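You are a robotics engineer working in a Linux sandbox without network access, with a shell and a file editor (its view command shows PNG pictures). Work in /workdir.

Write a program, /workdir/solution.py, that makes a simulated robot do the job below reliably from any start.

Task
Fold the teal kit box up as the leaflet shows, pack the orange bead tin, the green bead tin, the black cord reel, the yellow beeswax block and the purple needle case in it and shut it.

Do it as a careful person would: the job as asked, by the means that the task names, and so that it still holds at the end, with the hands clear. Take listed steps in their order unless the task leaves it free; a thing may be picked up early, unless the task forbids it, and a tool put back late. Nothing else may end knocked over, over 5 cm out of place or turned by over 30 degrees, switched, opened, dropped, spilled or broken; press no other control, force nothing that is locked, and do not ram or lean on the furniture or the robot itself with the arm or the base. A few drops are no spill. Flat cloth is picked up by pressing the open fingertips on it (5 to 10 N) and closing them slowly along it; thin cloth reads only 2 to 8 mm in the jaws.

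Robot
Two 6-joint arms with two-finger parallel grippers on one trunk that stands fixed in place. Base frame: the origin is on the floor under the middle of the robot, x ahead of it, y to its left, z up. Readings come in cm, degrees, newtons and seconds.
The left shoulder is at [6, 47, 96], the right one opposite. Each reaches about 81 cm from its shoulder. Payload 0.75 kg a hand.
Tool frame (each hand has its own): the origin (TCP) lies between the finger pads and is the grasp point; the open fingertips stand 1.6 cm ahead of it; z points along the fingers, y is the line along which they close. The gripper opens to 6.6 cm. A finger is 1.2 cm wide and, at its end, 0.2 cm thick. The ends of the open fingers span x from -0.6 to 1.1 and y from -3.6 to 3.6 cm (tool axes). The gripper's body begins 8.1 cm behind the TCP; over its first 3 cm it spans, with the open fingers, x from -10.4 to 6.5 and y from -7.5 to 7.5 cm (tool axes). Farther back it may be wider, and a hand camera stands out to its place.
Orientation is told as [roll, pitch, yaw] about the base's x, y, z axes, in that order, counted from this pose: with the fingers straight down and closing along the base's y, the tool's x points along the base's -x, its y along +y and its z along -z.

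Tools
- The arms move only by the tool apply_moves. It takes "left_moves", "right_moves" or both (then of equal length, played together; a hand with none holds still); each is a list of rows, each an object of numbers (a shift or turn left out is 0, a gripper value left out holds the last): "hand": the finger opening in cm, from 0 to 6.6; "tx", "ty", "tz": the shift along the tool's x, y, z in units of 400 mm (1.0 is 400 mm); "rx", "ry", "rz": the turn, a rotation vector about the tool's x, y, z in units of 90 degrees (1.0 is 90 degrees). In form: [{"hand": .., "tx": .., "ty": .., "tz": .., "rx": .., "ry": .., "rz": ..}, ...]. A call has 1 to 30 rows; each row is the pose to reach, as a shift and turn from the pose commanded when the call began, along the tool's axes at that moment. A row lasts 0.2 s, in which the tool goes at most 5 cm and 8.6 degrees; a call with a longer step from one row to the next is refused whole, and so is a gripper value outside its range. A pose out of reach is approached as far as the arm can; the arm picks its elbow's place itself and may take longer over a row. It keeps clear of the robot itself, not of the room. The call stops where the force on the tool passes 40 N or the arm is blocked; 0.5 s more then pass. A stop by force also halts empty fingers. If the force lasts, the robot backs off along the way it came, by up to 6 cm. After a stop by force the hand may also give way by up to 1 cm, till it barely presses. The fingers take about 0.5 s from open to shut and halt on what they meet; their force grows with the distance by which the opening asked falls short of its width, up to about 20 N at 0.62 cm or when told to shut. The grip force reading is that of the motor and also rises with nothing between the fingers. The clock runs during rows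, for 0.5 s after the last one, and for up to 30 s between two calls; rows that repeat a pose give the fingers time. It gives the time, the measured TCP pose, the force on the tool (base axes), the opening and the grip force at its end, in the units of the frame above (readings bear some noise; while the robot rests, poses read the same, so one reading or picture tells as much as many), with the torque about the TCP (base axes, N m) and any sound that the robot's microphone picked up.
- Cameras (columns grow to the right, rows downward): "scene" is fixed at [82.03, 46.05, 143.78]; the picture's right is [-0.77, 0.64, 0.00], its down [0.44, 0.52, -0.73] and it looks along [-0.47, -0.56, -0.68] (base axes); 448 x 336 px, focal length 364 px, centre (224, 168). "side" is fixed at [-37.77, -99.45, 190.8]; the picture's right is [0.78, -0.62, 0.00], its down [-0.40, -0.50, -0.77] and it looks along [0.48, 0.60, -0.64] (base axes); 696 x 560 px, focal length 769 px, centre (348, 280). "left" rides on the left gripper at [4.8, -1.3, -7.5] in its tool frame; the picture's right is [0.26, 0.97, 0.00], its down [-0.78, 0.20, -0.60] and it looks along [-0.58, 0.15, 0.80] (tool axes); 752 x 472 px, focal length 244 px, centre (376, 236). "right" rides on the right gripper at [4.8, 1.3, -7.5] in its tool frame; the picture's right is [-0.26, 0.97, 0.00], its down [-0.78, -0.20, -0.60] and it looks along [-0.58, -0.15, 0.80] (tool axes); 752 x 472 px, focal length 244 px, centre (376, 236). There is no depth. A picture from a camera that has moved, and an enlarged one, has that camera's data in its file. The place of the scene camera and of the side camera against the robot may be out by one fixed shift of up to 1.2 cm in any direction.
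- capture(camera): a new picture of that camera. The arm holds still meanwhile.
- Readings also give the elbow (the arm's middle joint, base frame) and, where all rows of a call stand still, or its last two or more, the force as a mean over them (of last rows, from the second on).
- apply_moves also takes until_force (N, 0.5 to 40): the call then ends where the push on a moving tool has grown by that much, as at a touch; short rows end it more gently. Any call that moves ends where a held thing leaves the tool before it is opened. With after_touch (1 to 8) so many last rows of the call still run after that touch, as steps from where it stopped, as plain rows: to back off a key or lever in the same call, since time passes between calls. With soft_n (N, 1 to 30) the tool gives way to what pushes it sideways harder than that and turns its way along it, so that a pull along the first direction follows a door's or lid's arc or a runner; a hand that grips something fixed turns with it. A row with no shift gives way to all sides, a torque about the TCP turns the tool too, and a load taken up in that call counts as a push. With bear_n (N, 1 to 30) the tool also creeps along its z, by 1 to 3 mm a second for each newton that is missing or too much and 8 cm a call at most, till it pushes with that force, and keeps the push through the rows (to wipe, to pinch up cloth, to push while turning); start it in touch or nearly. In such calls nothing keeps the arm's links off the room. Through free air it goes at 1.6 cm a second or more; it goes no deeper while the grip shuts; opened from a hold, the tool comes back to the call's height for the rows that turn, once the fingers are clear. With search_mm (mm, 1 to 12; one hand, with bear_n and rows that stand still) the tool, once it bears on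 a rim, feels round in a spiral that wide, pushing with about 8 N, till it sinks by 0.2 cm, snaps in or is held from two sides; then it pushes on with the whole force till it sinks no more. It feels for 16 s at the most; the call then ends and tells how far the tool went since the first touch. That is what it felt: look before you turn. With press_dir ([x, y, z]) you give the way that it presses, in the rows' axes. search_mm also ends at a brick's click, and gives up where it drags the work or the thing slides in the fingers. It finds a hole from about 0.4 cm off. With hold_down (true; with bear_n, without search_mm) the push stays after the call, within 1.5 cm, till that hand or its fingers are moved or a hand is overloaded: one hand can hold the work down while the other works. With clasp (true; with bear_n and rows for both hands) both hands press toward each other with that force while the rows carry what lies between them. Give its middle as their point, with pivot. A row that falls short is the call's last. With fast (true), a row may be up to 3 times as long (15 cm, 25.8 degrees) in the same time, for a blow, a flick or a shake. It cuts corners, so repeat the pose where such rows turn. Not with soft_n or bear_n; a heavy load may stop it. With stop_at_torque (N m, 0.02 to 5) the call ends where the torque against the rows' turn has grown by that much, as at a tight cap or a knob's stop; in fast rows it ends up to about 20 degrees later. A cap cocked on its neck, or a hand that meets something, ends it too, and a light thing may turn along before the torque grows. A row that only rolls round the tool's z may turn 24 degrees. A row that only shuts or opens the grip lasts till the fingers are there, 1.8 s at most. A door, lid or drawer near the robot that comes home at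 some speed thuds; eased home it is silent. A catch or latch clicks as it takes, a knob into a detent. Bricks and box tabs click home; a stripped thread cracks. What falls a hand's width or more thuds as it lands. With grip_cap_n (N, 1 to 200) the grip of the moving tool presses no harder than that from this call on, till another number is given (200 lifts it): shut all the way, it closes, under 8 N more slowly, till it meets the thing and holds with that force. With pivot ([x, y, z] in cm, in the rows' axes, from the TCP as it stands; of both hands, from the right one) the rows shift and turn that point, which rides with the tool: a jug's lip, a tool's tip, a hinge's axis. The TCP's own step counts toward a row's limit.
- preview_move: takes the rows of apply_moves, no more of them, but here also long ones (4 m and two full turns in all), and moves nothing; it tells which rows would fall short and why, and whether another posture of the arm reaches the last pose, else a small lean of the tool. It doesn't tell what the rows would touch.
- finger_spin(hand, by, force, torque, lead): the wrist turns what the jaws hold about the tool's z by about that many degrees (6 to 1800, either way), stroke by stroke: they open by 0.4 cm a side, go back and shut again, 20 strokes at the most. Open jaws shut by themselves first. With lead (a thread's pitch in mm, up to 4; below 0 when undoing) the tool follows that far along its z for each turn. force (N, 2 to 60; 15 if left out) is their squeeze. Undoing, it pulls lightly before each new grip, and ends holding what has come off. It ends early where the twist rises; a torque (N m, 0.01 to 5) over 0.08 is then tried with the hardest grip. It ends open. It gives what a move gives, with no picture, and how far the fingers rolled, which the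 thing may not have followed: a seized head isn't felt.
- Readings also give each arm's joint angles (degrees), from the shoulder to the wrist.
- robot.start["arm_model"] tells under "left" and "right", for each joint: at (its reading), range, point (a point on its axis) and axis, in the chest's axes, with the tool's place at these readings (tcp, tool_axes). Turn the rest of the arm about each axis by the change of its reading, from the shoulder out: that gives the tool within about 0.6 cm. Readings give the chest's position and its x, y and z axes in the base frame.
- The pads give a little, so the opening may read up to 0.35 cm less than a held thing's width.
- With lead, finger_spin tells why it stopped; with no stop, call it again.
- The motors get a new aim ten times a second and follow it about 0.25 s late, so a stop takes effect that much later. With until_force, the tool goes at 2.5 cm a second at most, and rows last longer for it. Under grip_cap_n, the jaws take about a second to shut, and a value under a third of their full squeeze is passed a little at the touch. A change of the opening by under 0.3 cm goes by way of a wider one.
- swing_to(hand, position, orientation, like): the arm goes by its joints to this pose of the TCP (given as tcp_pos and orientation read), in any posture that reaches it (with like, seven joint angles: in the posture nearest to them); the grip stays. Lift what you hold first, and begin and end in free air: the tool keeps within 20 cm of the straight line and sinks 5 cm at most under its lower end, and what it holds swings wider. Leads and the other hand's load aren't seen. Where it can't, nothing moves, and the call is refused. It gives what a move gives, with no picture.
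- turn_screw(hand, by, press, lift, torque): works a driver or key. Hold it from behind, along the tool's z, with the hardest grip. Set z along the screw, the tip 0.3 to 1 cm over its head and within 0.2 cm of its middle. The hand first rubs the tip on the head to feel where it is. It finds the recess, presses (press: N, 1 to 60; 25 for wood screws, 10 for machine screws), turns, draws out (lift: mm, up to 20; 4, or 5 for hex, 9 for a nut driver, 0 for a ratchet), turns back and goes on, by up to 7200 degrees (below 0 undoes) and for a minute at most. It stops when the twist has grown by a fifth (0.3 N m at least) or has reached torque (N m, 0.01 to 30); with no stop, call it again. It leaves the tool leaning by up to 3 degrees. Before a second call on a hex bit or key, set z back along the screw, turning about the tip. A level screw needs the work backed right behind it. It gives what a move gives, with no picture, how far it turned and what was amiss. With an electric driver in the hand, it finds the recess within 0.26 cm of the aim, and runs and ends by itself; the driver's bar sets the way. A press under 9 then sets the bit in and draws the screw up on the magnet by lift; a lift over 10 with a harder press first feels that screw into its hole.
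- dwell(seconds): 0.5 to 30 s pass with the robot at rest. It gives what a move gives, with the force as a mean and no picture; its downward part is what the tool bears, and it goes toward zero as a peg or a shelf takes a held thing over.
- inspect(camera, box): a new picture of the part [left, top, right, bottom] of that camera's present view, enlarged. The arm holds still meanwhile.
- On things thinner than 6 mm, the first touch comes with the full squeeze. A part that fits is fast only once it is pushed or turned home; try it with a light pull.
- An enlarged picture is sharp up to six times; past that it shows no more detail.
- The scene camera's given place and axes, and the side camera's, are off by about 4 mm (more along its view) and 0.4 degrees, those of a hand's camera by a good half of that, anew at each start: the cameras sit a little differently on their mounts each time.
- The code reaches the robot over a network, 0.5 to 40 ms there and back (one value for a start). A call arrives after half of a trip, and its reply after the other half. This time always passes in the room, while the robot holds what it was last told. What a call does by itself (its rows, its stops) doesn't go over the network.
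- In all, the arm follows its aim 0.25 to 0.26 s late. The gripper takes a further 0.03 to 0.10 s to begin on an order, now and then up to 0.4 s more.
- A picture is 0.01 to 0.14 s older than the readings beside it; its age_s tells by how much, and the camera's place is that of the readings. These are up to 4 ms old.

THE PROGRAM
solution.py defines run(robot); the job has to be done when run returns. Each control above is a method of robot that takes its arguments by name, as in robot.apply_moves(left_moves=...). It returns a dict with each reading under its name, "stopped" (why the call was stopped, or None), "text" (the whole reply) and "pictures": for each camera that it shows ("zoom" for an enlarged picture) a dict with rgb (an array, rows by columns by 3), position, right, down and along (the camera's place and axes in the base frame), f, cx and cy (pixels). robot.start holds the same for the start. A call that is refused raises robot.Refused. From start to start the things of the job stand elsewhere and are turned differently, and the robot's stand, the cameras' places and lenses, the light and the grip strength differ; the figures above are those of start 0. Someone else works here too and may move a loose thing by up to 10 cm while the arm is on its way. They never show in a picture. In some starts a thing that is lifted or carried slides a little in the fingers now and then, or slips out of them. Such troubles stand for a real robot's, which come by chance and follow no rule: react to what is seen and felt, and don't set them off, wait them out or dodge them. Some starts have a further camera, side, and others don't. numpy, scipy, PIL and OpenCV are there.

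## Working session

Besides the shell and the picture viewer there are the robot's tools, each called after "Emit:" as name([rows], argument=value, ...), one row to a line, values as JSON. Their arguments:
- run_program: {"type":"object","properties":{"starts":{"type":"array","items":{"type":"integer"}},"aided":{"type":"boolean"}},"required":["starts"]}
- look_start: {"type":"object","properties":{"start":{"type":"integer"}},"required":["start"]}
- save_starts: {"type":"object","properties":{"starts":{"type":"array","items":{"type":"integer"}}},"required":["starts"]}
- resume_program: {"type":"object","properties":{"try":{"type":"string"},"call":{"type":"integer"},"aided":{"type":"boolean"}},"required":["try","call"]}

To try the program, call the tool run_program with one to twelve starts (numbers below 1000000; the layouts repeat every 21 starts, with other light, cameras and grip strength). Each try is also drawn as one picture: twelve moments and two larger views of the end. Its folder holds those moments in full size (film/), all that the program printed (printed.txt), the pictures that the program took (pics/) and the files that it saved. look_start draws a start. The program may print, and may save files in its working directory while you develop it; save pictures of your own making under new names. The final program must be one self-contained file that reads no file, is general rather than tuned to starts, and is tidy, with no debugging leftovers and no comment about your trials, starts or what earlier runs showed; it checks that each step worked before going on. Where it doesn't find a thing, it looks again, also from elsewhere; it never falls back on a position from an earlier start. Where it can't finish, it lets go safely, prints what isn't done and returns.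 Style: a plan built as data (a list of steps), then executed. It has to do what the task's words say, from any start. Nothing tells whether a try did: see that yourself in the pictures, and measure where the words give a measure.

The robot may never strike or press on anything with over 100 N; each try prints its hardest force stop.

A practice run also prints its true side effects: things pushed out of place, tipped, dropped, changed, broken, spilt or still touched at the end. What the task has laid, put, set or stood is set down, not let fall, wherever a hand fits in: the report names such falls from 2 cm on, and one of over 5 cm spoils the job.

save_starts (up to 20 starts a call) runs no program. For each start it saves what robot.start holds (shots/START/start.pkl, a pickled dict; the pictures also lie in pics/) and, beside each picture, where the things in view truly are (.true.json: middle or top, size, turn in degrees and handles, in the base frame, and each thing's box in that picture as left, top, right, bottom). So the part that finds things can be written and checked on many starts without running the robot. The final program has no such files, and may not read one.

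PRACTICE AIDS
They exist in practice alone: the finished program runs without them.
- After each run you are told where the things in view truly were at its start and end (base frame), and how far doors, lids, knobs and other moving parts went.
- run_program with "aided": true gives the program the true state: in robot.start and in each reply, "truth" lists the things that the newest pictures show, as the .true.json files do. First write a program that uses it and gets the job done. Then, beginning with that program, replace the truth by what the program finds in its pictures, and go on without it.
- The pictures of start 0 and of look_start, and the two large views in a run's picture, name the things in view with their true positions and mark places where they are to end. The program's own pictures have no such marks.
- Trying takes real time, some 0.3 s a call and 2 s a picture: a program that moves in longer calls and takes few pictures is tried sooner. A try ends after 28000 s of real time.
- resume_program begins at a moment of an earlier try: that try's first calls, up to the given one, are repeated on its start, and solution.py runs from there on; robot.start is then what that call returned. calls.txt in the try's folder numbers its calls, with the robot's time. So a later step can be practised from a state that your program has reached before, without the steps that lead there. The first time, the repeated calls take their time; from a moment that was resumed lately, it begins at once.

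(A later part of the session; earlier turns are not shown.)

View /workdir/pics/maps.png

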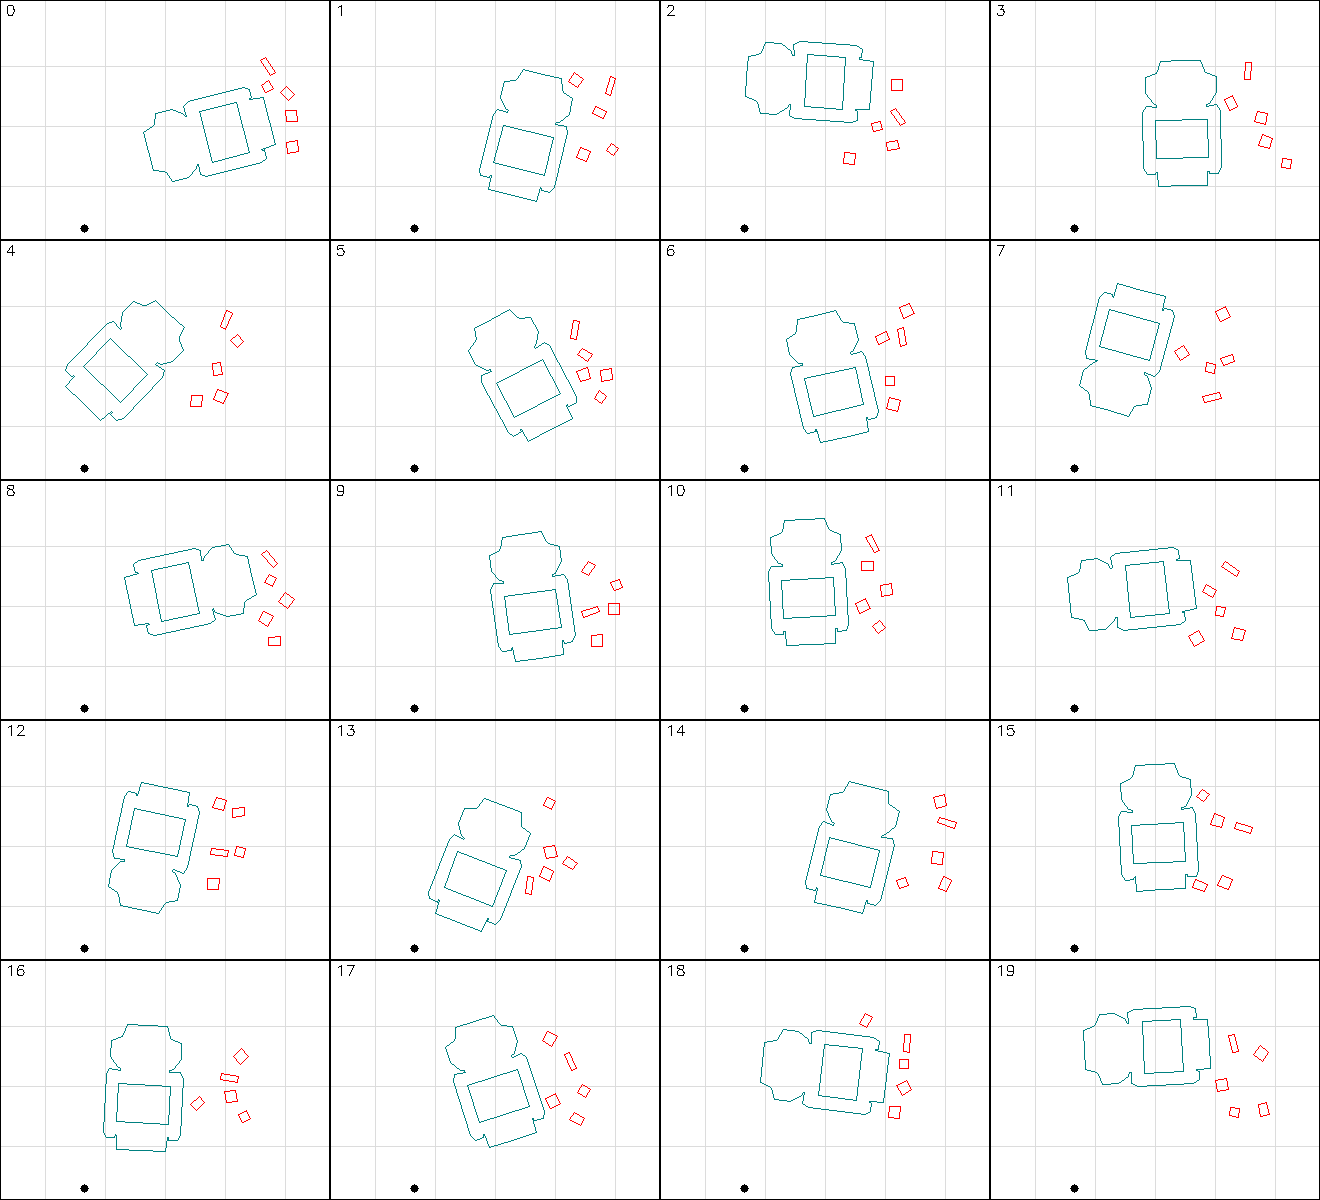

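View /workdir/start0/pics/000_scene.png

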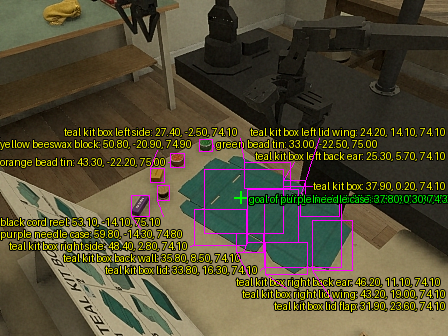

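```bash
cd /workdir; for f in e18 e19 e20 e21 e22 e23 e24 e25 e26 e27 e28; do echo "## $f"; cat dev/$f.py; done
```

```text
## e18
def run(robot):
    b=Bot2(robot,DQ9); h='left'; b.cap(h)
    crack(b,h,[-8.65,0,0],[-1,0,0],4.35,'left side')
    stroke(b,h,[-8.65,0,0],[-1,0,0],4.35,'left side',2.4)
    b.save()
## e19
def run(robot):
    b=Bot2(robot,DQ9); h='left'; b.cap(h); b.F={h:np.zeros(3)}
    drag(b,h,(0,2),(36,22),-90)
    crack(b,h,[-8.65,0,0],[-1,0,0],4.35,['left side'])
    roll(b,h,[-8.65,0,0],[-1,0,0],['left side'],dwell=30); b.cap(h)
    crack(b,h,[8.65,0,0],[1,0,0],4.35,['right side'])
    roll(b,h,[8.65,0,0],[1,0,0],['right side'],dwell=3); b.cap(h)
    for sx,sy in ((1,-1),(-1,-1),(-1,1),(1,1)): ear(b,h,sx,sy); b.cap(h)
    b.save()
## e20
def run(robot):
    b=Bot2(robot,DQ9); h='left'; b.cap(h); b.F={h:np.zeros(3)}
    b.path(h,[(b.des[h][0]+UP*5,)]); b.cap(h)
    drag(b,h,(0,0),(35,25),-128)
    roll(b,h,[8.65,0,0],[1,0,0],['right side'],dwell=20); b.cap(h)
    for sx,sy in ((1,-1),(-1,-1),(-1,1),(1,1)): ear(b,h,sx,sy); b.cap(h)
    b.save()
## e21
def run(robot):
    b=Bot2(robot,DQ9); h='left'; b.cap('side'); b.F={h:np.zeros(3)}; frame(b); b.cap(h)
    carry(b,h,-1,(36,24),-128); b.cap(h)
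    crack(b,h,[8.65,0,0],[1,0,0],4.35,['right side'])
    roll(b,h,[8.65,0,0],[1,0,0],4.35,['right side'],dwell=20); b.cap(h)
    for sx,sy in ((1,-1),(1,1)): ear(b,h,sx,sy); b.cap(h)
    carry(b,h,-1,(45,24),-128); b.cap(h)
    crack(b,h,[0,-11.35,0],[0,-1,0],4.15,['inner wall','wall top']); b.cap(h)
    b.save()
## e22
def run(robot):
    b=Bot2(robot,DQ9); h='left'; b.cap('side'); b.F={h:np.zeros(3)}; frame(b); b.cap(h)
    ear(b,h,1,-1,dwell=10); b.cap(h)
    IW=['inner wall','wall top']
    crack(b,h,[0,-11.35,0],[0,-1,0],4.15,IW,tops=(20,30,33)); b.cap(h)
    roll(b,h,[0,-11.0,0],[0,-1,0],4.5,IW); b.cap(h); b.zoom('scene',frame(b)[0],16)
    b.save()
## e23
def main(b,h):
    IW=['inner wall','wall top']
    roll(b,h,[0,-11.0,0],[0,-1,0],4.5,IW); b.cap(h); view(b)
## e24
def main(b,h):
    IW=['inner wall','wall top']
    crack(b,h,[0,-11.0,0],[0,-1,0],4.5,IW,tops=(24,),dwell=15); b.cap(h)
    roll(b,h,[0,-11.0,0],[0,-1,0],4.5,IW,dwell=30); b.cap(h); view(b)
## e25
def main(b,h):
    IW=['inner wall','wall top']
    for goal in (65,110): stroke(b,h,[0,-10.7,0],[0,-1,0],TOP,IW,goal); b.cap(h)
    stroke(b,h,[0,-10.7,0],[0,-1,0],TOP,IW,160); b.cap(h); view(b)
## e26
def main(b,h):
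    IW=['inner wall','wall top']
    pinch(b,h,[0,-10.7,0],[0,-1,0],TOP,IW,top=125); b.cap(h)
    pinch(b,h,[0,-10.7,0],[0,-1,0],TOP,IW,top=140,dwell=30); b.cap(h); view(b)
## e27
def main(b,h):
    FW=['front wall']; O=[0,-6.4,0]; u=[0,-1,0]; ch=[(4.42,1)]
    crack(b,h,O,u,4.45,FW,tops=(26,),over=1.3); b.cap(h)
    stroke(b,h,O,u,ch,FW,66,over=1); b.cap(h)
    stroke(b,h,O,u,ch,FW,90,dwell=30); b.cap(h); view(b)
## e28
def main(b,h):
    carry(b,h,-1,(41,25),-131)
    rollover(b,h); b.cap(h); view(b)
```

```bash
cd /workdir; for r in 030 031 032 033 034 035 036 037 038; do echo "#### $r"; grep -v '^flip' runs/${r}_start9/printed.txt | cut -c1-260 | tail -22; done | head -150
```

```text
#### 030
23 back A [-2.78, 0.31] B [3.46, 0.13] F [8.0, 26.0] w 6.24 0.0 LS84 RS79 LF74 RF80 LB75 WT6 IW-1 | [45.4, 22.5, 74.2] y-130.0 t0
24 tight A [-2.79, 0.31] B [3.33, 0.11] F [12.0, 32.0] w 6.12 16.7 LS84 RS79 LF74 RF80 LB75 WT6 IW-1 | [45.4, 22.5, 74.2] y-130.0 t0
inner wall 6/13(w6.06 g14) 12/22(w5.91 g9) 14/34(w5.70 g2) 14/34(w5.70 g2)
29 back A [-2.79, 0.28] B [3.41, 0.06] F [9.0, 31.0] w 6.21 0.0 LS84 RS79 LF74 RF80 LB75 WT12 IW-1 | [45.4, 22.5, 74.2] y-130.0 t0
30 tight A [-2.78, 0.28] B [3.24, 0.03] F [11.0, 28.0] w 6.03 16.3 LS84 RS79 LF74 RF80 LB75 WT12 IW-1 | [45.4, 22.5, 74.2] y-130.0 t0
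inner wall 5/20(w5.94 g13) 10/30(w5.76 g7) -1/12(w5.31 g0) -1/12(w5.28 g0)
35 up A [-2.27, 5.34] B [3.15, 9.1] F [0.0, -4.0] w 6.6 0.1 LS84 RS79 LF74 RF80 LB75 WT12 IW-1 | [45.4, 22.5, 74.2] y-130.0 t0
STOPPED stopped in row 11 (left hand): the force on the tool passed its limit at 46 N (the readings are from after the stop); the commanded pose is now the measured one
38 scoop A [3.02, 2.46] B [5.58, 0.23] F [3.0, 8.0] w 3.39 0.0 LS84 RS79 LF74 RF80 WT12 IW-1 | [45.4, 22.5, 74.2] y-130.0 t0
39 grip A [2.01, 1.26] B [2.01, 1.26] F [2.0, 4.0] w 0.0 26.0 LS84 RS79 LF74 RF80 WT11 IW-1 | [46.4, 20.3, 74.2] y-133.0 t0
Traceback (most recent call last):
  File "solution.py", line 324, in run
    roll(b,h,[0,-11.0,0],[0,-1,0],4.5,IW); b.cap(h); b.zoom('scene',frame(b)[0],16)
                                                     ~~~~~~^^^^^^^^^^^^^^^^^^^^^^^^
  File "solution.py", line 51, in zoom
    pic=s.r.start['pictures'][c]; d=np.array(P)-pic['position']; z=d@pic['along']
        ~~~~~~~~~~~~~~~~~~~~~^^^
KeyError: 'scene'
#### 031
STOPPED stopped in row 9 (left hand): the force on the tool passed its limit at 54 N (the readings are from after the stop); the commanded pose is now the measured one
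4 scoop A [2.94, 2.49] B [5.49, 0.25] F [0.0, 4.0] w 3.39 0.1 LS84 RS79 LF74 RF80 WT12 IW-1 | [45.4, 22.5, 74.2] y-130.0 t0
5 grip A [2.08, 1.3] B [2.08, 1.3] F [4.0, 3.0] w 0.0 26.0 LS84 RS79 LF74 RF80 WT12 IW-1 | [46.4, 20.3, 74.2] y-133.0 t0
#### 032
7 slid A [-2.4, 0.45] B [3.92, 0.06] F [7.0, 5.0] w 6.33 0.9 LS84 RS79 LF74 RF80 LB75 WT12 IW-1 | [45.6, 22.2, 74.2] y-130.0 t0
10 tight A [-2.86, 0.29] B [3.44, 0.06] F [14.0, 28.0] w 6.3 13.0 LS84 RS79 LF74 RF80 LB75 WT12 | [45.9, 21.9, 74.2] y-130.0 t0
inner wall 5/22(w6.18 g9) 10/32(w5.97 g2) 12/37(w5.85 g0)
14 dwelt A [-2.87, 0.4] B [2.5, 2.7] F [11.0, 28.0] w 5.85 0.0 LS84 RS79 LF74 RF80 LB75 WT37 IW12 | [45.9, 21.9, 74.2] y-131.0 t0
15 up A [-2.36, 5.61] B [3.61, 8.44] F [0.0, -4.0] w 6.6 0.1 LS84 RS79 LF74 RF80 LB75 WT18 | [45.9, 21.9, 74.2] y-130.0 t0
STOPPED stopped in row 8 (left hand): the force on the tool passed its limit at 54 N (the readings are from after the stop); the commanded pose is now the measured one
19 scoop A [2.72, 2.49] B [5.28, 0.27] F [-1.0, 3.0] w 3.39 0.0 LS84 RS79 LF74 RF80 WT18 | [45.9, 21.9, 74.2] y-130.0 t0
20 grip A [1.64, 1.66] B [1.86, 1.46] F [6.0, 6.0] w 0.3 32.7 LS84 RS79 LF74 RF80 LB75 WT18 IW2 | [47.1, 20.1, 74.2] y-132.0 t0
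21 over A [0.79, 2.93] B [1.03, 2.81] F [3.0, 2.0] w 0.27 33.4 LS84 RS79 LF74 RF80 LB75 FW1 WT29 IW8 | [47.3, 19.9, 74.1] y-132.0 t0
23 free A [0.36, 3.23] B [0.57, 3.11] F [-2.0, 0.0] w 0.24 32.7 LS83 RS79 LF74 RF80 LB75 FW2 WT29 IW8 | [47.5, 19.6, 74.1] y-133.0 t0
#### 033
6 down a=-1.7 A [-1.76, 0.31] B [4.83, 0.02] F [4.0, 23.0] w 6.6 0.8 LS84 RS79 LF74 RF80 LB75 WT18 | [46.1, 21.7, 74.1] y-131.0 t0
inner wall 0/18(w5.88 g0) 3/23(w5.94 g9) 7/31(w5.79 g6) 11/39(w5.58 g7) 12/43(w5.22 g6)
11 end A [-1.38, 0.43] B [3.05, 3.19] F [9.0, 24.0] w 5.22 6.1 LS84 RS79 LF74 RF80 LB75 WT43 IW12 | [46.1, 21.7, 74.2] y-131.0 t0
13 up A [-0.69, 8.38] B [5.69, 9.96] F [1.0, -4.0] w 6.57 0.1 LS84 RS79 LF74 RF80 RB72 WT19 IW-1 | [46.0, 21.8, 74.2] y-131.0 t0
18 down a=-1.7 A [-1.61, 0.31] B [4.8, 0.04] F [8.0, 26.0] w 6.42 0.1 LS84 RS79 LF74 RF80 LB75 WT19 IW-1 | [46.2, 21.7, 74.2] y-131.0 t0
STOPPED stopped in row 6 (left hand): the held thing left the tool; the comman
inner wall -1/19(w5.82 g0) 1/23(w5.85 g7) 5/31(w5.73 g3) 9/38(w5.55 g6) 12/46(w5.16 g5) -1/21(w4.68 g0) -1/21(w4.08 g0) -1/21(w2.91 g0) -1/21(w2.25 g0)
27 end A [-0.66, 0.48] B [1.03, 1.96] F [10.0, 22.0] w 2.25 0.1 LS83 RS79 LF74 RF80 LB75 WT21 IW-1 | [46.2, 21.6, 74.2] y-131.0 t0
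29 up A [-0.21, 8.24] B [6.2, 9.83] F [1.0, -4.0] w 6.6 0.2 LS83 RS79 LF74 RF80 LB75 WT21 IW-1 | [46.3, 21.5, 74.2] y-131.0 t0
34 down a=-1.7 A [-1.49, 0.29] B [4.92, 0.06] F [11.0, 25.0] w 6.42 0.1 LS83 RS79 LF74 RF80 LB75 WT21 IW-1 | [46.5, 21.4, 74.2] y-131.0 t0
STOPPED stopped in row 6 (left hand): the held thing left the tool; the comman
STOPPED stopped in row 6 (left hand): the held thing left the tool; the comman
inner wall -1/21(w5.82 g0) 2/26(w5.70 g2) 5/34(w5.55 g0) 8/42(w5.37 g1) 11/51(w5.16 g3) 11/48(w4.35 g0) -1/24(w5.16 g0) -1/14(w2.88 g0) -1/14(w2.19 g0) -1/14(w1.26 g0) -1/14(w1.29 g0) -1/14(w0.75 g0) -1/14(w0.69 g0) -1/14(w0.69 g0)
48 end A [-0.7, 0.51] B [-0.19, 0.98] F [13.0, 23.0] w 0.69 0.1 LS83 RS79 LF73 RF80 LB74 FW-2 WT14 IW-1 | [46.9, 20.7, 74.2] y-133.0 t0
50 up A [-0.23, 8.15] B [6.1, 9.82] F [0.0, -4.0] w 6.54 0.0 LS83 RS79 LF73 RF80 RB72 WT19 IW-1 | [47.0, 20.7, 74.2] y-133.0 t0
#### 034
5 scoop d=1.2 A [0.2, 1.61] B [3.91, 0.13] F [5.0, 2.0] w 3.99 0.0 LS84 RS79 LF74 RF80 LB75 WT18 | [45.9, 21.9, 74.2] y-130.0 t0
6 grip A [1.83, 1.98] B [2.6, 1.65] F [-1.0, 5.0] w 0.84 27.8 LS84 RS79 LF74 RF80 LB75 WT26 IW11 | [46.1, 21.1, 74.1] y-132.0 t0
7 68 A [1.98, 3.39] B [2.17, 3.31] F [-1.0, -1.0] w 0.21 32.7 LS83 RS79 LF74 RF80 LB75 FW3 WT44 IW18 | [45.5, 22.3, 74.2] y-130.0 t0
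8 87 A [0.39, 3.81] B [0.57, 3.8] F [6.0, 4.0] w 0.18 33.4 LS83 RS79 LF74 RF80 LB75 FW3 WT64 IW18 | [45.9, 22.1, 74.2] y-130.0 t0
9 106 A [-0.77, 3.75] B [-0.59, 3.79] F [7.0, 4.0] w 0.18 33.1 LS83 RS79 LF74 RF80 LB75 RB72 FW3 WT83 IW18 | [45.9, 22.0, 74.2] y-130.0 t0
10 125 A [-1.8, 3.37] B [-1.65, 3.47] F [8.0, 4.0] w 0.18 32.6 LS83 RS79 LF74 RF80 LB75 RB72 FW4 WT102 IW18 | [45.9, 22.0, 74.2] y-130.0 t0
11 free A [1.05, 11.05] B [4.36, 9.97] F [0.0, -5.0] w 3.48 0.1 LS83 RS79 LF74 RF80 LB75 FW1 WT50 IW7 | [45.6, 21.9, 74.1] y-131.0 t0
15 scoop d=2.2 A [-1.44, 1.66] B [2.55, 1.67] F [6.0, 2.0] w 3.99 0.0 LS83 RS79 LF74 RF80 LB75 FW1 WT50 IW7 | [45.6, 21.9, 74.1] y-131.0 t0
16 grip A [1.2, 2.25] B [1.38, 2.25] F [-6.0, -3.0] w 0.18 32.5 LS83 RS79 LF73 RF80 LB75 WT76 IW13 | [44.6, 22.6, 74.2] y-131.0 t0
17 90 A [0.16, 3.07] B [0.34, 3.07] F [6.0, 2.0] w 0.18 33.2 LS83 RS79 LF73 RF80 LB75 FW2 WT74 IW11 | [45.4, 22.0, 74.4] y-131.0 t2
18 107 A [-0.5, 2.82] B [-0.32, 2.87] F [6.0, 3.0] w 0.18 33.4 LS83 RS79 LF73 RF80 LB75 RB72 FW5 WT88 IW12 | [45.5, 21.9, 74.3] y-131.0 t1
19 123 A [-1.18, 2.6] B [-1.02, 2.7] F [8.0, 2.0] w 0.18 32.6 LS83 RS79 LF73 RF80 LB75 RB72 FW7 WT101 IW14 | [45.7, 21.9, 74.2] y-131.0 t0
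20 140 A [-1.79, 2.24] B [-1.67, 2.38] F [11.0, 3.0] w 0.18 33.1 LS83 RS79 LF82 RF83 LB75 RB72 FW7 WT116 IW15 | [45.8, 21.8, 74.2] y-130.0 t0
22 free A [-1.51, 9.99] B [1.97, 9.97] F [0.0, -5.0] w 3.48 0.0 LS83 RS79 LF75 RF80 LB75 FW1 WT70 IW7 | [45.3, 21.9, 74.1] y-131.0 t0
#### 035
STOPPED stopped in row 5 (left hand): the force on the tool passed its limit a
1(a-2.09 w6.12/6.20 g0) 3(a-2.25 w6.30/6.20 g0) 3(a-2.33 w6.30/6.20 g0) 5(a-2.36 w6.09/6.20 g0) 5(a-2.34 w5.85/5.89 g0) 5(a-2.23 w5.49/5.58 g0) 3(a-2.09 w5.16/5.27 g0)
27 end A [-2.09, 0.5] B [1.91, 3.77] F [4.0, 25.0] w 5.16 0.0 LS83 RS79 LF74 RF80 LB75 RB72 FW3 WT108 IW11 | [47.2, 19.9, 74.1] y-135.0 t0
29 up A [-1.23, 9.78] B [5.18, 11.23] F [-0.0, -3.0] w 6.57 0.0 LS83 RS79 LF74 RF80 LB75 RB72 FW1 WT70 IW7 | [47.2, 19.8, 74.2] y-134.0 t0
Traceback (most recent call last):
  File "solution.py", line 344, in run
    try: main(b,'left')
         ~~~~^^^^^^^^^^
  File "solution.py", line 473, in main
    stroke(b,h,O,u,ch,FW,90,dwell=30); b.cap(h); view(b)
    ~~~~~~^^^^^^^^^^^^^^^^^^^^^^^^^^^
  File "solution.py", line 455, in stroke
    flip(H,lambda:[H.A(a,9,f0,w),H.A(a,0,f0,w)]+[H.A(a,.3,*p) for p in path[::4]])
    ~~~~^^^^^^^^^^^^^^^^^^^^^^^^^^^^^^^^^^^^^^^^^^^^^^^^^^^^^^^^^^^^^^^^^^^^^^^^^^
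  File "solution.py", line 244, in flip
    if m<0: raise RuntimeError('no room')
            ^^^^^^^^^^^^^^^^^^^^^^^^^^^^^
RuntimeError: no room
#### 036
7 slid A [-2.55, 0.54] B [3.73, 0.07] F [7.0, 4.0] w 6.3 0.8 LS83 RS79 LF75 RF80 LB75 RB72 FW1 WT70 IW7 | [46.0, 21.4, 74.1] y-131.0 t0
10 tight A [-2.51, 0.31] B [3.55, 0.13] F [4.0, 34.0] w 6.06 3.5 LS83 RS79 LF75 RF80 LB75 RB72 FW1 WT77 IW7 | [46.0, 21.3, 74.1] y-131.0 t0
11 tight A [-2.52, 0.32] B [3.39, 0.14] F [6.0, 31.0] w 5.91 9.7 LS83 RS79 LF75 RF80 LB75 RB72 WT88 IW7 | [46.0, 21.3, 74.1] y-131.0 t0
12 tight A [-2.22, 0.34] B [3.38, 0.22] F [5.0, 31.0] w 5.61 11.8 LS83 RS79 LF75 RF80 LB75 RB72 FW1 WT91 IW7 | [46.0, 21.3, 74.1] y-131.0 t0
front wall 15(w5.55 g9) 29(w5.43 g6) 37(w5.34 g2)
STOPPED stopped in row 1 (left hand): the force on the tool passed its limit a
16 up A [-2.18, 0.46] B [3.02, 3.2] F [-6.0, 3.0] w 5.88 0.1 LS82 RS79 LF75 RF80 LB75 RB72 FW16 WT85 IW8 | [46.0, 21.4, 74.1] y-131.0 t0
21 down a=-2.0 A [-2.16, 0.33] B [4.43, 0.09] F [-5.0, 24.0] w 6.6 0.1 LS82 RS79 LF75 RF80 LB75 RB72 FW15 WT70 IW7 | [46.1, 21.2, 74.1] y-131.0 t0
20(a-2.09 w6.09/6.12 g0) 30(a-2.06 w5.94/5.81 g5) 40(a-2.09 w5.76/5.50 g7) 50(a-2.06 w5.55/5.50 g0) 59(a-1.87 w5.16/5.19 g0) 62(a-1.75 w4.95/4.88 g3)
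27 end A [-1.75, 0.45] B [2.35, 3.23] F [6.0, 25.0] w 4.95 3.0 LS77 RS78 LF81 RF82 LB75 RB72 FW62 WT70 IW7 | [46.0, 21.2, 74.1] y-131.0 t0
29 up A [-1.52, 7.26] B [4.88, 8.74] F [0.0, -4.0] w 6.57 0.1 LS77 RS78 LF75 RF80 LB75 RB72 FW28 WT70 IW7 | [46.2, 21.1, 74.2] y-131.0 t0
34 down a=-2.3 A [-2.13, 0.36] B [4.47, 0.17] F [-6.0, 22.0] w 6.6 1.8 LS77 RS78 LF75 RF80 LB75 RB72 FW28 WT70 IW7 | [46.1, 21.1, 74.1] y-131.0 t0
34(a-1.84 w5.67/5.69 g0) 48(a-1.81 w5.25/5.27 g0) 59(a-1.85 w4.95/4.96 g0) 69(a-1.82 w4.68/4.65 g2) 78(a-1.78 w4.32/4.34 g1) 85(a-1.80 w4.20/4.34 g0) 90(a-1.75 w4.02/4.03 g0)
41 end A [-1.75, 0.46] B [1.41, 2.95] F [3.0, 24.0] w 4.02 0.1 LS77 RS79 LF105 RF103 LB75 RB72 FW90 WT59 IW6 | [45.9, 21.3, 74.1] y-131.0 t0
44 up A [-1.22, 7.01] B [5.19, 8.58] F [-1.0, -5.0] w 6.6 0.1 LS78 RS79 LF78 RF80 LB75 RB72 FW52 WT59 IW6 | [46.0, 21.2, 74.1] y-131.0 t0
#### 037
7 carried A [-1.17, 9.22] B [1.8, 9.12] F [-0.0, -4.0] w 2.97 0.0 LS83 LF82 RF80 LB75 FW50 WT59 IW6 | [42.1, 23.9, 74.2] y-131.0 t0
11 grip A [1.32, 6.29] B [1.48, 6.37] F [-1.0, 2.0] w 0.18 33.0 LS83 RS79 LF81 RF80 LB75 RB72 FW49 WT60 IW6 | [42.1, 23.9, 74.2] y-131.0 t0
12 turned A [-0.05, 5.68] B [0.07, 5.82] F [9.0, 3.0] w 0.18 32.9 LS82 RS79 LF81 RF80 LB75 RB72 FW52 WT80 IW8 | [42.3, 23.9, 74.2] y-131.0 t0
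13 opened A [-3.04, 3.3] B [-0.58, 4.73] F [-8.0, 5.0] w 2.85 2.3 LS88 RS87 LF92 RF97 LB75 RB72 FW61 WT98 IW9 | [42.3, 23.9, 74.2] y-131.0 t0
14 level A [-4.67, 4.31] B [-1.74, 4.58] F [4.0, 21.0] w 2.94 5.1 LS90 RS89 LF95 RF100 LB75 RB72 FW62 WT100 IW10 | [43.1, 23.3, 74.1] y-131.0 t0
15 shut A [-3.61, 4.77] B [-2.47, 4.83] F [-6.0, 16.0] w 1.14 33.1 LS90 RS89 LF90 RF95 LB75 RB72 FW59 WT102 IW9 | [43.4, 23.0, 74.7] y-131.0 t5
16 swapped A [-1.63, 2.98] B [3.12, 3.66] F [-8.0, -4.0] w 4.8 0.1 LS83 RS84 LF79 RF80 LB75 RB72 FW41 WT70 IW7 | [43.6, 22.8, 74.2] y-131.0 t0
17 down20 A [-3.27, 2.32] B [0.92, 2.48] F [-1.0, 2.0] w 4.2 0.2 LS83 RS84 LF78 RF80 LB75 RB72 FW41 WT70 IW7 | [44.0, 22.5, 74.2] y-131.0 t0
18 down35 A [-2.83, 1.65] B [0.68, 1.79] F [2.0, 3.0] w 3.51 0.0 LS83 RS84 LF78 RF80 LB75 RB72 FW42 WT70 IW7 | [44.3, 22.2, 74.2] y-131.0 t0
19 down50 A [-2.69, 1.41] B [0.21, 1.51] F [-1.0, 3.0] w 2.91 0.0 LS83 RS84 LF78 RF80 LB75 RB72 FW42 WT70 IW7 | [44.4, 22.2, 74.2] y-131.0 t0
STOPPED stopped in row 2 (left hand): the held thing left the tool; the commanded pose is now the measured one
20 down65 A [-2.33, 1.34] B [-0.2, 1.39] F [-1.0, 0.0] w 2.13 0.2 LS81 RS83 LF77 RF80 LB74 RB72 FW42 WT66 IW6 | [44.7, 21.9, 74.2] y-131.0 t0
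STOPPED stopped in row 3 (left hand): the held thing left the tool; the commanded pose is now the measured one
21 down80 A [-2.49, 2.05] B [-0.87, 2.06] F [3.0, 1.0] w 1.62 0.3 LS78 RS82 LF79 RF81 LB74 RB72 FW53 WT55 IW4 | [44.8, 21.9, 74.2] y-131.0 t0
22 squeeze A [-2.98, 2.78] B [-2.62, 2.77] F [-7.0, 11.0] w 0.36 32.5 LS77 RS80 LF86 RF86 LB74 RB72 FW77 WT20 IW1 | [44.8, 21.8, 74.2] y-131.0 t0
s: [-60.0, -36.5, 0.0, 118.6, -4.9, 95.3, -34.6]
right_elbow: [-0.5, -35.69, 123.71]
left joints allow a turn about the tool's z of: [250.0, -90.0]
chest position: [-0.02, -0.02, 96.01]
chest axes: [[1.0, 0.0, 0.0001], [0.0, 1.0, 0.0002], [-0.0001, -0.0002, 1.0]]
stops so far: 1, the hardest at 47 N
24 up A [-3.86, 10.68] B [0.19, 10.6] F [-0.0, -4.0] w 4.05 0.1 LS77 RS80 LF77 RF80 LB74 RB72 FW52 WT44 IW5 | [44.8, 21.8, 74.2] y-131.0 t0
#### 038
5 grip A [-0.14, 2.97] B [0.04, 2.95] F [-1.0, 5.0] w 0.18 33.2 LS83 LF81 RF80 LB74 FW50 WT44 IW5 | [44.6, 21.5, 74.1] y-131.0 t0
7 carried A [-1.15, 9.23] B [1.82, 9.13] F [-0.0, -4.0] w 2.97 0.0 LS83 LF82 RF80 LB74 FW50 WT44 IW5 | [41.0, 25.1, 74.2] y-131.0 t0
11 grip A [2.48, 6.49] B [2.66, 6.52] F [2.0, 3.0] w 0.18 33.4 LS83 RS80 LF81 RF80 LB74 RB72 FW49 WT46 IW5 | [40.8, 25.2, 74.2] y-131.0 t0
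12 turned A [-0.47, 5.76] B [-0.36, 5.9] F [10.0, 3.0] w 0.18 33.0 LS82 RS80 LF82 RF81 LB74 RB72 FW57 WT77 IW9 | [41.2, 25.0, 74.2] y-131.0 t0
13 opened A [-4.45, 3.4] B [-2.1, 4.91] F [-9.0, 2.0] w 2.79 1.4 LS87 RS87 LF96 RF98 LB74 RB72 FW71 WT92 IW11 | [41.2, 24.9, 74.1] y-131.0 t0
14 more A [-5.35, 3.92] B [-2.57, 4.54] F [-3.0, 6.0] w 2.85 3.1 LS90 RS90 LF97 RF99 LB74 RB72 FW74 WT94 IW13 | [41.4, 24.8, 74.1] y-131.0 t0
15 level A [-6.69, 4.81] B [-3.95, 4.29] F [1.0, 15.0] w 2.79 1.0 LS91 RS92 LF89 RF105 LB74 RB72 FW80 WT92 IW18 | [42.0, 24.2, 74.1] y-131.0 t0
16 shut A [-4.63, 4.16] B [-4.63, 4.16] F [-9.0, 6.0] w 0.0 26.2 LS90 RS92 LF89 RF103 LB74 RB71 FW82 WT93 IW16 | [42.1, 24.1, 74.1] y-131.0 t0
17 swapped A [-3.95, 3.46] B [0.77, 4.44] F [-8.0, 2.0] w 4.83 0.0 LS90 RS90 LF89 RF89 LB74 RB71 FW77 WT94 IW13 | [38.5, 27.0, 74.2] y-131.0 t0
18 down20 A [-4.11, 2.71] B [0.3, 2.82] F [-3.0, 4.0] w 4.41 0.0 LS90 RS90 LF89 RF89 LB74 RB71 FW87 WT92 IW43 | [38.5, 27.0, 74.2] y-131.0 t0
19 down35 A [-3.7, 2.13] B [-0.01, 2.24] F [-0.0, 6.0] w 3.69 0.0 LS90 RS90 LF90 RF90 LB74 RB71 FW88 WT97 IW41 | [38.5, 27.0, 74.1] y-131.0 t0
20 down50 A [-3.47, 1.76] B [-0.51, 1.82] F [-2.0, 3.0] w 2.97 0.0 LS90 RS90 LF90 RF90 LB74 FW88 WT97 IW40 | [38.5, 27.0, 74.1] y-131.0 t0
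21 down65 A [-3.04, 1.52] B [-0.88, 1.54] F [-3.0, 3.0] w 2.16 0.0 LS90 RS90 LF89 RF89 LB74 FW87 WT93 IW33 | [38.1, 27.4, 74.1] y-131.0 t0
22 down80 A [-2.41, 1.28] B [-1.15, 1.3] F [-3.0, 1.0] w 1.26 0.1 LS90 RS90 LF89 RF89 LB74 FW85 WT87 IW33 | [38.0, 27.4, 74.1] y-131.0 t0
23 squeeze A [-1.51, 1.18] B [-1.51, 1.18] F [-3.0, 0.0] w 0.0 26.1 LS83 RS83 LF82 RF82 LB74 FW52 WT58 IW21 | [38.0, 27.5, 74.1] y-131.0 t0
25 up A [-3.48, 10.07] B [0.51, 10.05] F [-0.0, -5.0] w 3.99 0.1 LS83 RS83 LF82 RF82 LB74 RB71 FW52 WT58 IW21 | [38.0, 27.5, 74.1] y-131.0 t0
```

```bash
cd /workdir; for r in 039 040; do echo "#### $r"; grep -v '^flip' runs/${r}_start9/printed.txt | cut -c1-200 | tail -22; done; for f in e30 e31 e32 e33 e34 e35 e36 e37 e38 e39 e40; do echo "## $f"; cat dev/$f.py; done | head -120
```

```text
#### 039
5 grip A [-0.02, 2.91] B [0.15, 2.89] F [1.0, 7.0] w 0.18 32.5 LS83 LF81 RF80 LB74 FW50 WT44 IW5 | [44.7, 21.6, 74.1] y-131.0 t0
7 carried A [-1.15, 9.24] B [1.82, 9.14] F [1.0, -4.0] w 2.97 0.1 LS83 LF82 RF80 LB74 FW50 WT44 IW5 | [41.0, 25.0, 74.2] y-131.0 t0
11 grip A [2.38, 6.16] B [2.56, 6.19] F [-2.0, 2.0] w 0.18 32.6 LS83 RS80 LF81 RF80 LB74 RB72 FW49 WT44 IW5 | [41.0, 25.1, 74.2] y-131.0 t0
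12 turned A [-0.13, 5.51] B [-0.02, 5.66] F [10.0, 4.0] w 0.18 33.3 LS82 RS80 LF82 RF81 LB74 RB72 FW57 WT78 IW9 | [41.2, 25.0, 74.1] y-131.0 t0
13 opened A [-4.05, 3.35] B [-1.67, 4.88] F [-7.0, 4.0] w 2.82 2.2 LS87 RS87 LF96 RF98 LB74 RB72 FW70 WT93 IW10 | [41.3, 24.9, 74.1] y-131.0 t0
14 more A [-5.03, 3.94] B [-2.22, 4.56] F [-2.0, 10.0] w 2.88 2.9 LS90 RS90 LF96 RF99 LB74 RB72 FW72 WT95 IW13 | [41.5, 24.7, 74.1] y-131.0 t0
15 level A [-6.25, 5.03] B [-3.48, 4.5] F [4.0, 22.0] w 2.82 2.1 LS90 RS91 LF98 RF100 LB74 RB72 FW74 WT93 IW16 | [42.4, 24.0, 74.1] y-131.0 t0
16 shut A [-4.52, 4.53] B [-4.52, 4.53] F [-9.0, 11.0] w 0.0 25.9 LS90 RS90 LF94 RF97 LB74 RB71 FW74 WT93 IW16 | [43.2, 23.3, 74.2] y-131.0 t0
17 rolled A [-3.94, 4.61] B [-3.94, 4.61] F [-0.0, 14.0] w 0.0 25.5 LS90 RS90 LF89 RF90 LB74 RB71 FW73 WT93 IW16 | [42.8, 23.6, 74.2] y-131.0 t0
18 swapped A [-4.19, 4.57] B [0.28, 7.16] F [-8.0, 15.0] w 5.16 0.0 LS90 RS90 LF90 RF90 LB74 RB71 FW74 WT89 IW23 | [43.0, 23.4, 74.1] y-131.0 t0
19 down20 A [-4.16, 4.19] B [0.2, 5.0] F [2.0, 24.0] w 4.44 0.1 LS92 RS92 LF95 RF95 LB74 RB71 FW77 WT78 IW41 | [42.8, 23.5, 74.1] y-131.0 t0
20 down35 A [-4.63, 3.7] B [-0.79, 3.64] F [-2.0, 23.0] w 3.84 0.0 LS92 RS92 LF96 RF96 LB74 RB71 FW82 WT73 IW52 | [42.7, 23.6, 74.1] y-131.0 t0
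21 down50 A [-4.48, 3.61] B [-1.33, 3.54] F [1.0, 25.0] w 3.15 0.1 LS92 RS92 LF96 RF96 LB74 RB71 FW82 WT71 IW55 | [42.6, 23.7, 74.1] y-131.0 t0
22 down65 A [-2.87, 2.01] B [-0.83, 2.03] F [-2.0, 5.0] w 2.04 1.5 LS90 RS90 LF90 RF90 LB74 RB71 FW88 WT95 IW62 | [41.8, 24.4, 74.1] y-131.0 t0
23 down80 A [-2.8, 1.95] B [-0.97, 1.97] F [-1.0, 10.0] w 1.83 32.8 LS89 RS89 LF90 RF90 LB74 RB71 FW90 WT92 IW67 | [41.8, 24.4, 74.1] y-131.0 t0
24 squeeze A [-2.76, 1.95] B [-0.96, 1.96] F [-1.0, 9.0] w 1.8 33.6 LS89 RS89 LF90 RF90 LB74 RB71 FW90 WT90 IW70 | [41.8, 24.4, 74.1] y-131.0 t0
26 up A [-3.41, 10.16] B [0.61, 10.12] F [-0.0, -4.0] w 4.02 0.0 LS83 RS84 LF82 RF82 LB74 RB71 FW52 WT58 IW36 | [42.0, 24.2, 74.2] y-131.0 t0
#### 040
2 start A [-1.75, 1.95] B [0.05, 1.96] F [-1.0, 9.0] w 1.8 33.3 LS89 RS89 LF90 RF90 LB74 RB71 FW90 WT90 IW70 | [41.8, 24.4, 74.1] y-131.0 t0
3 -5 A [-1.2, 2.07] B [0.03, 1.98] F [-3.0, 0.0] w 1.23 32.8 LS89 RS89 LF90 RF90 LB74 RB71 FW89 WT74 IW96 | [41.8, 24.4, 74.1] y-131.0 t0
4 -10 A [-0.88, 2.11] B [0.13, 1.95] F [-5.0, 0.0] w 1.02 27.5 LS89 RS89 LF90 RF90 LB74 RB71 FW89 WT71 IW105 | [41.8, 24.4, 74.6] y-131.0 t4
5 -16 A [-0.81, 2.15] B [0.14, 1.9] F [-6.0, -4.0] w 0.99 25.6 LS89 RS89 LF90 RF90 LB74 RB71 FW90 WT71 IW105 | [41.8, 24.4, 75.3] y-130.0 t11
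6 -8 A [-0.52, 2.25] B [0.46, 2.13] F [6.0, 2.0] w 0.99 25.4 LS89 RS89 LF90 RF90 LB74 RB71 FW90 WT71 IW105 | [41.7, 24.9, 74.6] y-130.0 t3
7 0 A [-0.75, 2.04] B [0.21, 2.04] F [6.0, 4.0] w 0.96 24.9 LS88 RS88 LF90 RF90 LB74 RB71 FW90 WT71 IW107 | [42.0, 24.9, 74.2] y-131.0 t0
8 8 A [-0.82, 1.96] B [0.13, 2.09] F [7.0, 5.0] w 0.96 24.3 LS88 RS88 LF90 RF90 LB74 RB71 FW91 WT79 IW102 | [42.1, 24.8, 74.2] y-131.0 t0
9 0 A [-0.91, 1.9] B [-0.07, 1.91] F [-2.0, 7.0] w 0.84 22.0 LS89 RS89 LF90 RF90 LB74 RB71 FW90 WT79 IW102 | [42.2, 24.7, 74.1] y-131.0 t0
11 up A [-1.78, 9.1] B [2.18, 9.2] F [0.0, -4.0] w 3.96 0.0 LS89 RS89 LF90 RF90 LB74 RB71 FW89 WT81 IW98 | [42.2, 24.7, 74.2] y-131.0 t0
## e30
def main(b,h):
    carry(b,h,[8.65,3,0],[1,0,0],[(38,18,-110),(35,12,-80),(35,10,-45),(35,8,-10),(38,7,20),(45,7,45)])
    view(b,rad=22)
    for O,u,name in(([8.15,18,0],[1,0,0],'right lid wing'),):
        crack(b,h,O,u,3.6,[name],N=24); b.cap(h)
        stroke(b,h,O,u,[(3.6,1)],[name],130,cap=42); b.cap(h)
        stroke(b,h,O,u,[(3.6,1)],[name],178,cap=36,dwell=10); b.cap(h)
    view(b,rad=22)
## e31
def main(b,h):
    for O,u,name in(([-8.15,18,0],[-1,0,0],'left lid wing'),([0,22.55,0],[0,1,0],'lid flap')):
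        crack(b,h,O,u,3.6,[name],N=21); b.cap(h)
        stroke(b,h,O,u,[(3.6,1)],[name],130,cap=42,N=20); b.cap(h)
        stroke(b,h,O,u,[(3.6,1)],[name],168 if name=='lid flap' else 156,cap=30,dwell=10 if name=='lid flap' else 0,amax=4.6,N=18); b.cap(h)
    view(b,rad=22)
## e32
def main(b,h):
    O,u,name=[0,22.55,0],[0,1,0],'lid flap'; chain=[(3.6,1)]; rest=19; goal=85; cap=30; N=18
    a=max(outer(chain,rest)[0][0]-6.35,-4.6); path=strokepath(chain,a,rest,goal,cap)
    c,B=frame(b); H=Hinge(b,h,c+B@O,B@u); w=6.6; f0=-2; pull=-H.u*3
    flip(H,lambda:[H.A(a,9,f0,w),H.A(a,0,f0,w)]+[H.A(a,.3,*p) for p in path[::4]])
    goto(b,h,H.A(a,10,f0,w)); b.drive(h,[H.A(a,5,f0,w,g=w),H.A(a,1.5,f0,w)]); b.drive(h,[H.A(a,.5,f0,w)],hold=1,step=.5); bear(b,h,[H.A(a,.3,f0,w)],N,hold=4); H.st('down a=%.1f'%a)
    g=w; i=0
    while i<len(path):
        am=tips(H)[0][0]; real=strokepath(chain,am,rest,goal,cap); rows=[]; n=5 if i<15 else 2
        for j in range(i,min(len(path),i+n)):
            f=path[j][0]; o=np.interp(f,*np.array(real).T) if f<min(cap,real[-1][0])-.1 else real[j][1]
            if g-o>.15: g=max(0,min(g-.31,o))
            rows.append(H.A(a,zA(f),f,o+.2,g=g))
        i+=n; r=bear(b,h,rows,N,goon=True,pull=pull); A,Bt=tips(H); b.cap(h)
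        print(i,'f%.0f'%f,f1(A),f1(Bt),'g%.0f'%grip(H),f1(b.last[h+'_contact_force'],0),'FL%.0f LID%.0f'%(now(b,name),now(b,'lid')),f1(B.T@(np.array(LASTT['lid']['centre'])-c)))
## e33
def main(b,h):
    O,u,name=[-8.15,18,0],[-1,0,0],'left lid wing'
    stroke(b,h,O,u,[(3.6,1)],[name],156,cap=30,amax=4.6,N=18); b.cap(h)
    O,u,name=[0,22.55,0],[0,1,0],'lid flap'
    pinch(b,h,O,u,[(3.6,1)],[name],top=135); b.cap(h)
    stroke(b,h,O,u,[(3.6,1)],[name],168,cap=30,amax=4.6,N=18,dwell=5); b.cap(h)
    view(b,rad=22)
## e34
def main(b,h):
    if now(b,'left back ear')<80: ear2(b,h,1,1); ear2(b,h,-1,1); p,R=b.des[h]; b.jump(h,np.array([32,34,92.]),R)
    pin(b); c,B=frame(b); H=Hinge(b,h,c+B@[0,6.4,0],B@[0,1,0]); Z=np.array([0,0,TIP]); FL=now(b,'lid flap')
    def flap(phi,r,g=None,F=0):
        t=np.radians(phi); d=np.radians(min(138,phi+FL)); P=16.15*np.array([np.cos(t),np.sin(t)])+r*np.array([np.cos(d),np.sin(d)])+[0,.14]
        return (H.P(*P),H.R(min(48,phi+FL-90)),Z,(H.u*np.cos(t)+UP*np.sin(t))*F,g)
    flip(H,lambda:[flap(0,9),flap(0,2),flap(45,2)]+[H.Bf(*lidtip(p),0 if p<100 else -10,6) for p in(20,60,90,130,180)])
    goto(b,h,flap(0,9)); b.drive(h,[flap(0,7,3),flap(0,1.8)],hold=1); b.drive(h,[flap(0,1.8,0)],hold=2); H.st('grip')
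    b.drive(h,[flap(p,1.8,F=3) for p in range(0,26,5)],hold=1); b.cap('side'); H.st('half'); b.drive(h,[flap(p,1.8,F=3) for p in range(30,51,5)],hold=1); b.cap('side'); H.st('lifted')
    b.drive(h,[flap(p,1.8) for p in range(40,19,-5)]+[flap(20,1.8,4),flap(20,1.8),flap(20,7)]); b.cap('side'); H.st('let go')
    x,z=lidtip(22); b.drive(h,[H.Bf(x+2,z+9,0,6,g=6),H.Bf(x+2,z-.5,0,6)]); b.cap(h)
    for p0,p1 in((20,50),(50,90),(90,122)):
        b.drive(h,[H.Bf(*lidtip(p),0,6) for p in range(p0,p1+1,4)],hold=1); b.cap('side'); H.st('%d'%p1)
    b.drive(h,[H.Bf(*lidtip(p,r),0,6) for p,r in((126,9.2),(130,8.9))],hold=1); b.cap('side'); H.st('130'); view(b,rad=22); unpin(b)
    for p in (140,150,156,162,168,174,180):
        b.drive(h,[H.Bf(*lidtip(p-4,8.9),-10,6,2),H.Bf(*lidtip(p,8.9),-10,6,3)],hold=1); b.cap('side'); H.st('%d'%p)
        if p in(150,162): view(b,rad=12)
    b.drive(h,[H.Bf(*lidtip(180,8.9),-10,6,12)],hold=2); H.st('press'); view(b,rad=12)
    b.drive(h,[H.Bf(*lidtip(180,8.9),-10,6,0),H.Bf(*(lidtip(180,8.9)+[0,10]),-10,6,0)],hold=1); b.cap('side'); H.st('up'); view(b,rad=12)
    b.note(b.r.dwell(seconds=10),'dwell'); b.cap(h); print(angs(b.last))
MUTE[:]='LS RS LF RF FW WT IW'.split()
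## e35
MUTE[:]='LS RS LF RF FW WT IW'.split()
def main(b,h):
    hold(b); c,B=frame(b); H=Hinge(b,h,c+B@[0,6.4,0],B@[0,1,0]); Z=np.array([0,0,TIP]); FL=102
    def flap(phi,r,g=None,F=0):
        t=np.radians(phi); d=np.radians(min(138,phi+FL)); P=16.15*np.array([np.cos(t),np.sin(t)])+r*np.array([np.cos(d),np.sin(d)])+[0,.14]
        return (H.P(*P),H.R(min(48,phi+FL-90)),Z,(H.u*np.cos(t)+UP*np.sin(t))*F,g)
    def push(phi,r=9,F=0,dx=0,dz=0):
        t=np.radians(phi); lean=np.interp(phi,[90,150],[12,22]); z=B@[0,-np.sin(np.radians(lean)),-np.cos(np.radians(lean))]
        R=max((toolR(z,B@[s,0,0]) for s in(1,-1)),key=lambda R:R[2,0])
        x,zz=lidtip(phi,r) if phi>90 else (16.25*np.cos(t)-.1,16.2*np.sin(t)-2.7)
        return (H.P(x+dx,zz+dz)+B@[1.5,0,0],R,np.array([.6,0,TIP]),-UP*F,3.5)
    def st(tag): b.cap('side'); p,R=b.true(h); print(tag,f1(B.T@(p+R@[.6,0,TIP]-c)),f1(B.T@b.last[h+'_contact_force'],0),angs(b.last),*[l for l in b.last['text'].split('\n') if 'sound' in l or 'hear' in l])
    flip(H,lambda:[flap(0,9),flap(0,2),flap(45,2)]); print(margin(h,[push(p) for p in range(20,181,20)]),[int(np.degrees(ik(h,P-R@tv,R)[4])) for P,R,tv,*_ in[push(p) for p in range(20,181,20)]])
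    goto(b,h,flap(0,9)); b.drive(h,[flap(0,7,3),flap(0,1.8)],hold=1); b.drive(h,[flap(0,1.8,0)],hold=2); H.st('grip')
    b.drive(h,[flap(p,1.8,F=2) for p in range(0,26,5)],hold=1); st('half'); held_at(b); b.drive(h,[flap(p,1.8,F=2) for p in range(30,51,5)],hold=1); st('lifted'); held_at(b)
    b.drive(h,[flap(p,1.8) for p in range(45,19,-5)]+[flap(20,1.8,4),flap(20,1.8),flap(20,7)]); st('let go')
    goto(b,h,push(22,dx=3,dz=12)); b.drive(h,[push(20,dx=2)]); b.cap(h)
    for p0,p1 in((20,50),(50,90),(90,130),(130,150)):
        b.drive(h,[push(p) for p in range(p0,p1+1,5)],hold=1); st(p1)
    held_at(b); b.cap(h); view(b,rad=15)
    for p in (156,162,168,174,180):
        b.drive(h,[push(p-3,F=2),push(p,F=3)],hold=1); st(p)
        if p==162: b.cap(h); view(b,rad=12); unhold(b)
    b.drive(h,[push(180,F=12)],hold=2); st('press'); view(b,rad=12)
    b.drive(h,[push(180),push(180,dz=10)],hold=1); st('up'); view(b,rad=12)
    b.note(b.r.dwell(seconds=10),'dwell'); st('later')
## e36
MUTE[:]='LS RS LF RF FW WT IW'.split()
def main(b,h):
    hold(b); c,B=frame(b); H=Hinge(b,h,c+B@[0,6.4,0],B@[0,1,0]); Z=np.array([0,0,TIP]); FL=102
    def flap(phi,r,g=None,F=0):
        t=np.radians(phi); d=np.radians(min(138,phi+FL)); P=16.15*np.array([np.cos(t),np.sin(t)])+r*np.array([np.cos(d),np.sin(d)])+[0,.14]
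        return (H.P(*P),H.R(min(48,phi+FL-90)),Z,(H.u*np.cos(t)+UP*np.sin(t))*F,g)
    def push(phi,r=9,F=0,dx=0,dz=0):
        t=np.radians(phi); lean=np.interp(phi,[90,150],[12,22]); z=B@[0,-np.sin(np.radians(lean)),-np.cos(np.radians(lean))]
        R=max((toolR(z,B@[s,0,0]) for s in(1,-1)),key=lambda R:R[2,0])
        x,zz=lidtip(phi,r) if phi>90 else (16.25*np.cos(t)-.1,16.2*np.sin(t)-2.7)
        return (H.P(x+dx,zz+dz)+B@[1.5,0,0],R,np.array([.6,0,TIP]),-UP*F,3.5)
    def st(tag): b.cap('side'); p,R=b.true(h); print(tag,f1(B.T@(p+R@[.6,0,TIP]-c)),f1(B.T@b.last[h+'_contact_force'],0),angs(b.last),*[l for l in b.last['text'].split('\n') if 'sound' in l or 'hear' in l])
    flip(H,lambda:[flap(0,9),flap(0,2),flap(45,2)]+[H.Bf(*lidtip(p),0,6) for p in(20,60,90)])
    goto(b,h,flap(0,9)); b.drive(h,[flap(0,7,3),flap(0,1.8)],hold=1); b.drive(h,[flap(0,1.8,0)],hold=2); H.st('grip')
    b.drive(h,[flap(p,1.8,F=2) for p in range(0,51,5)],hold=1); st('lifted')
    b.drive(h,[flap(p,1.8) for p in range(45,19,-5)]+[flap(20,1.8,4),flap(20,1.8),flap(20,7)]); st('let go')
    x,z=lidtip(11); b.drive(h,[H.Bf(x+3,z+12,0,6,g=6),H.Bf(x+2,z,0,6)])
    for p0,p1 in((10,50),(50,90),(90,110)):
        b.drive(h,[H.Bf(*lidtip(p),0,6) for p in range(p0,p1+1,4)],hold=1); st('%d'%p1)
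    held_at(b); b.drive(h,[H.Bf(*lidtip(p),0,6) for p in range(110,45,-4)]+[H.Bf(*(lidtip(46)+[3,2]),0,6),H.Bf(*(lidtip(46)+[3,8]),0,6)]); st('back')
    goto(b,h,push(48,dx=3,dz=6)); b.drive(h,[push(46,dx=2)]); b.cap(h)
    for p0,p1 in((46,70),(70,90),(90,130),(130,150)):
        b.drive(h,[push(p) for p in range(p0,p1+1,4)],hold=1); st(p1)
    held_at(b); b.cap(h); view(b,rad=15); unhold(b)
    for p in (156,162,168,174,180):
        b.drive(h,[push(p-3,F=2),push(p,F=3)],hold=1); st(p)
        if p==162: b.cap(h); view(b,rad=12)
    b.drive(h,[push(180,F=12)],hold=2); st('press'); view(b,rad=12)
    b.drive(h,[push(180),push(180,dz=10)],hold=1); st('up'); view(b,rad=12)
    b.note(b.r.dwell(seconds=10),'dwell'); st('later')
```

```bash
cd /workdir; cat > solution.py <<'E'
import time,os
def run(robot):
    t=time.time(); print('begin',time.strftime('%H:%M:%S'),os.cpu_count(),list(robot.start.keys()))
    for i in range(2): robot.dwell(seconds=20)
    print('dwell',time.time()-t); t=time.time()
    for i in range(5): r=robot.capture(camera='left')
    print('5 caps',time.time()-t,r['time']); t=time.time()
    for i in range(5): r=robot.apply_moves(left_moves=[{'tz':0.0}])
    print('5 moves',time.time()-t,r['time'],list(r.keys()),list(r.get('pictures',{}).keys())); t=time.time()
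    for i in range(1): r=robot.apply_moves(left_moves=[{'tz':0.0}]*30)
    print('30 rows',time.time()-t,r['time']); t=time.time()
    print('end',time.strftime('%H:%M:%S'))
E
```

```text
(no output)
```

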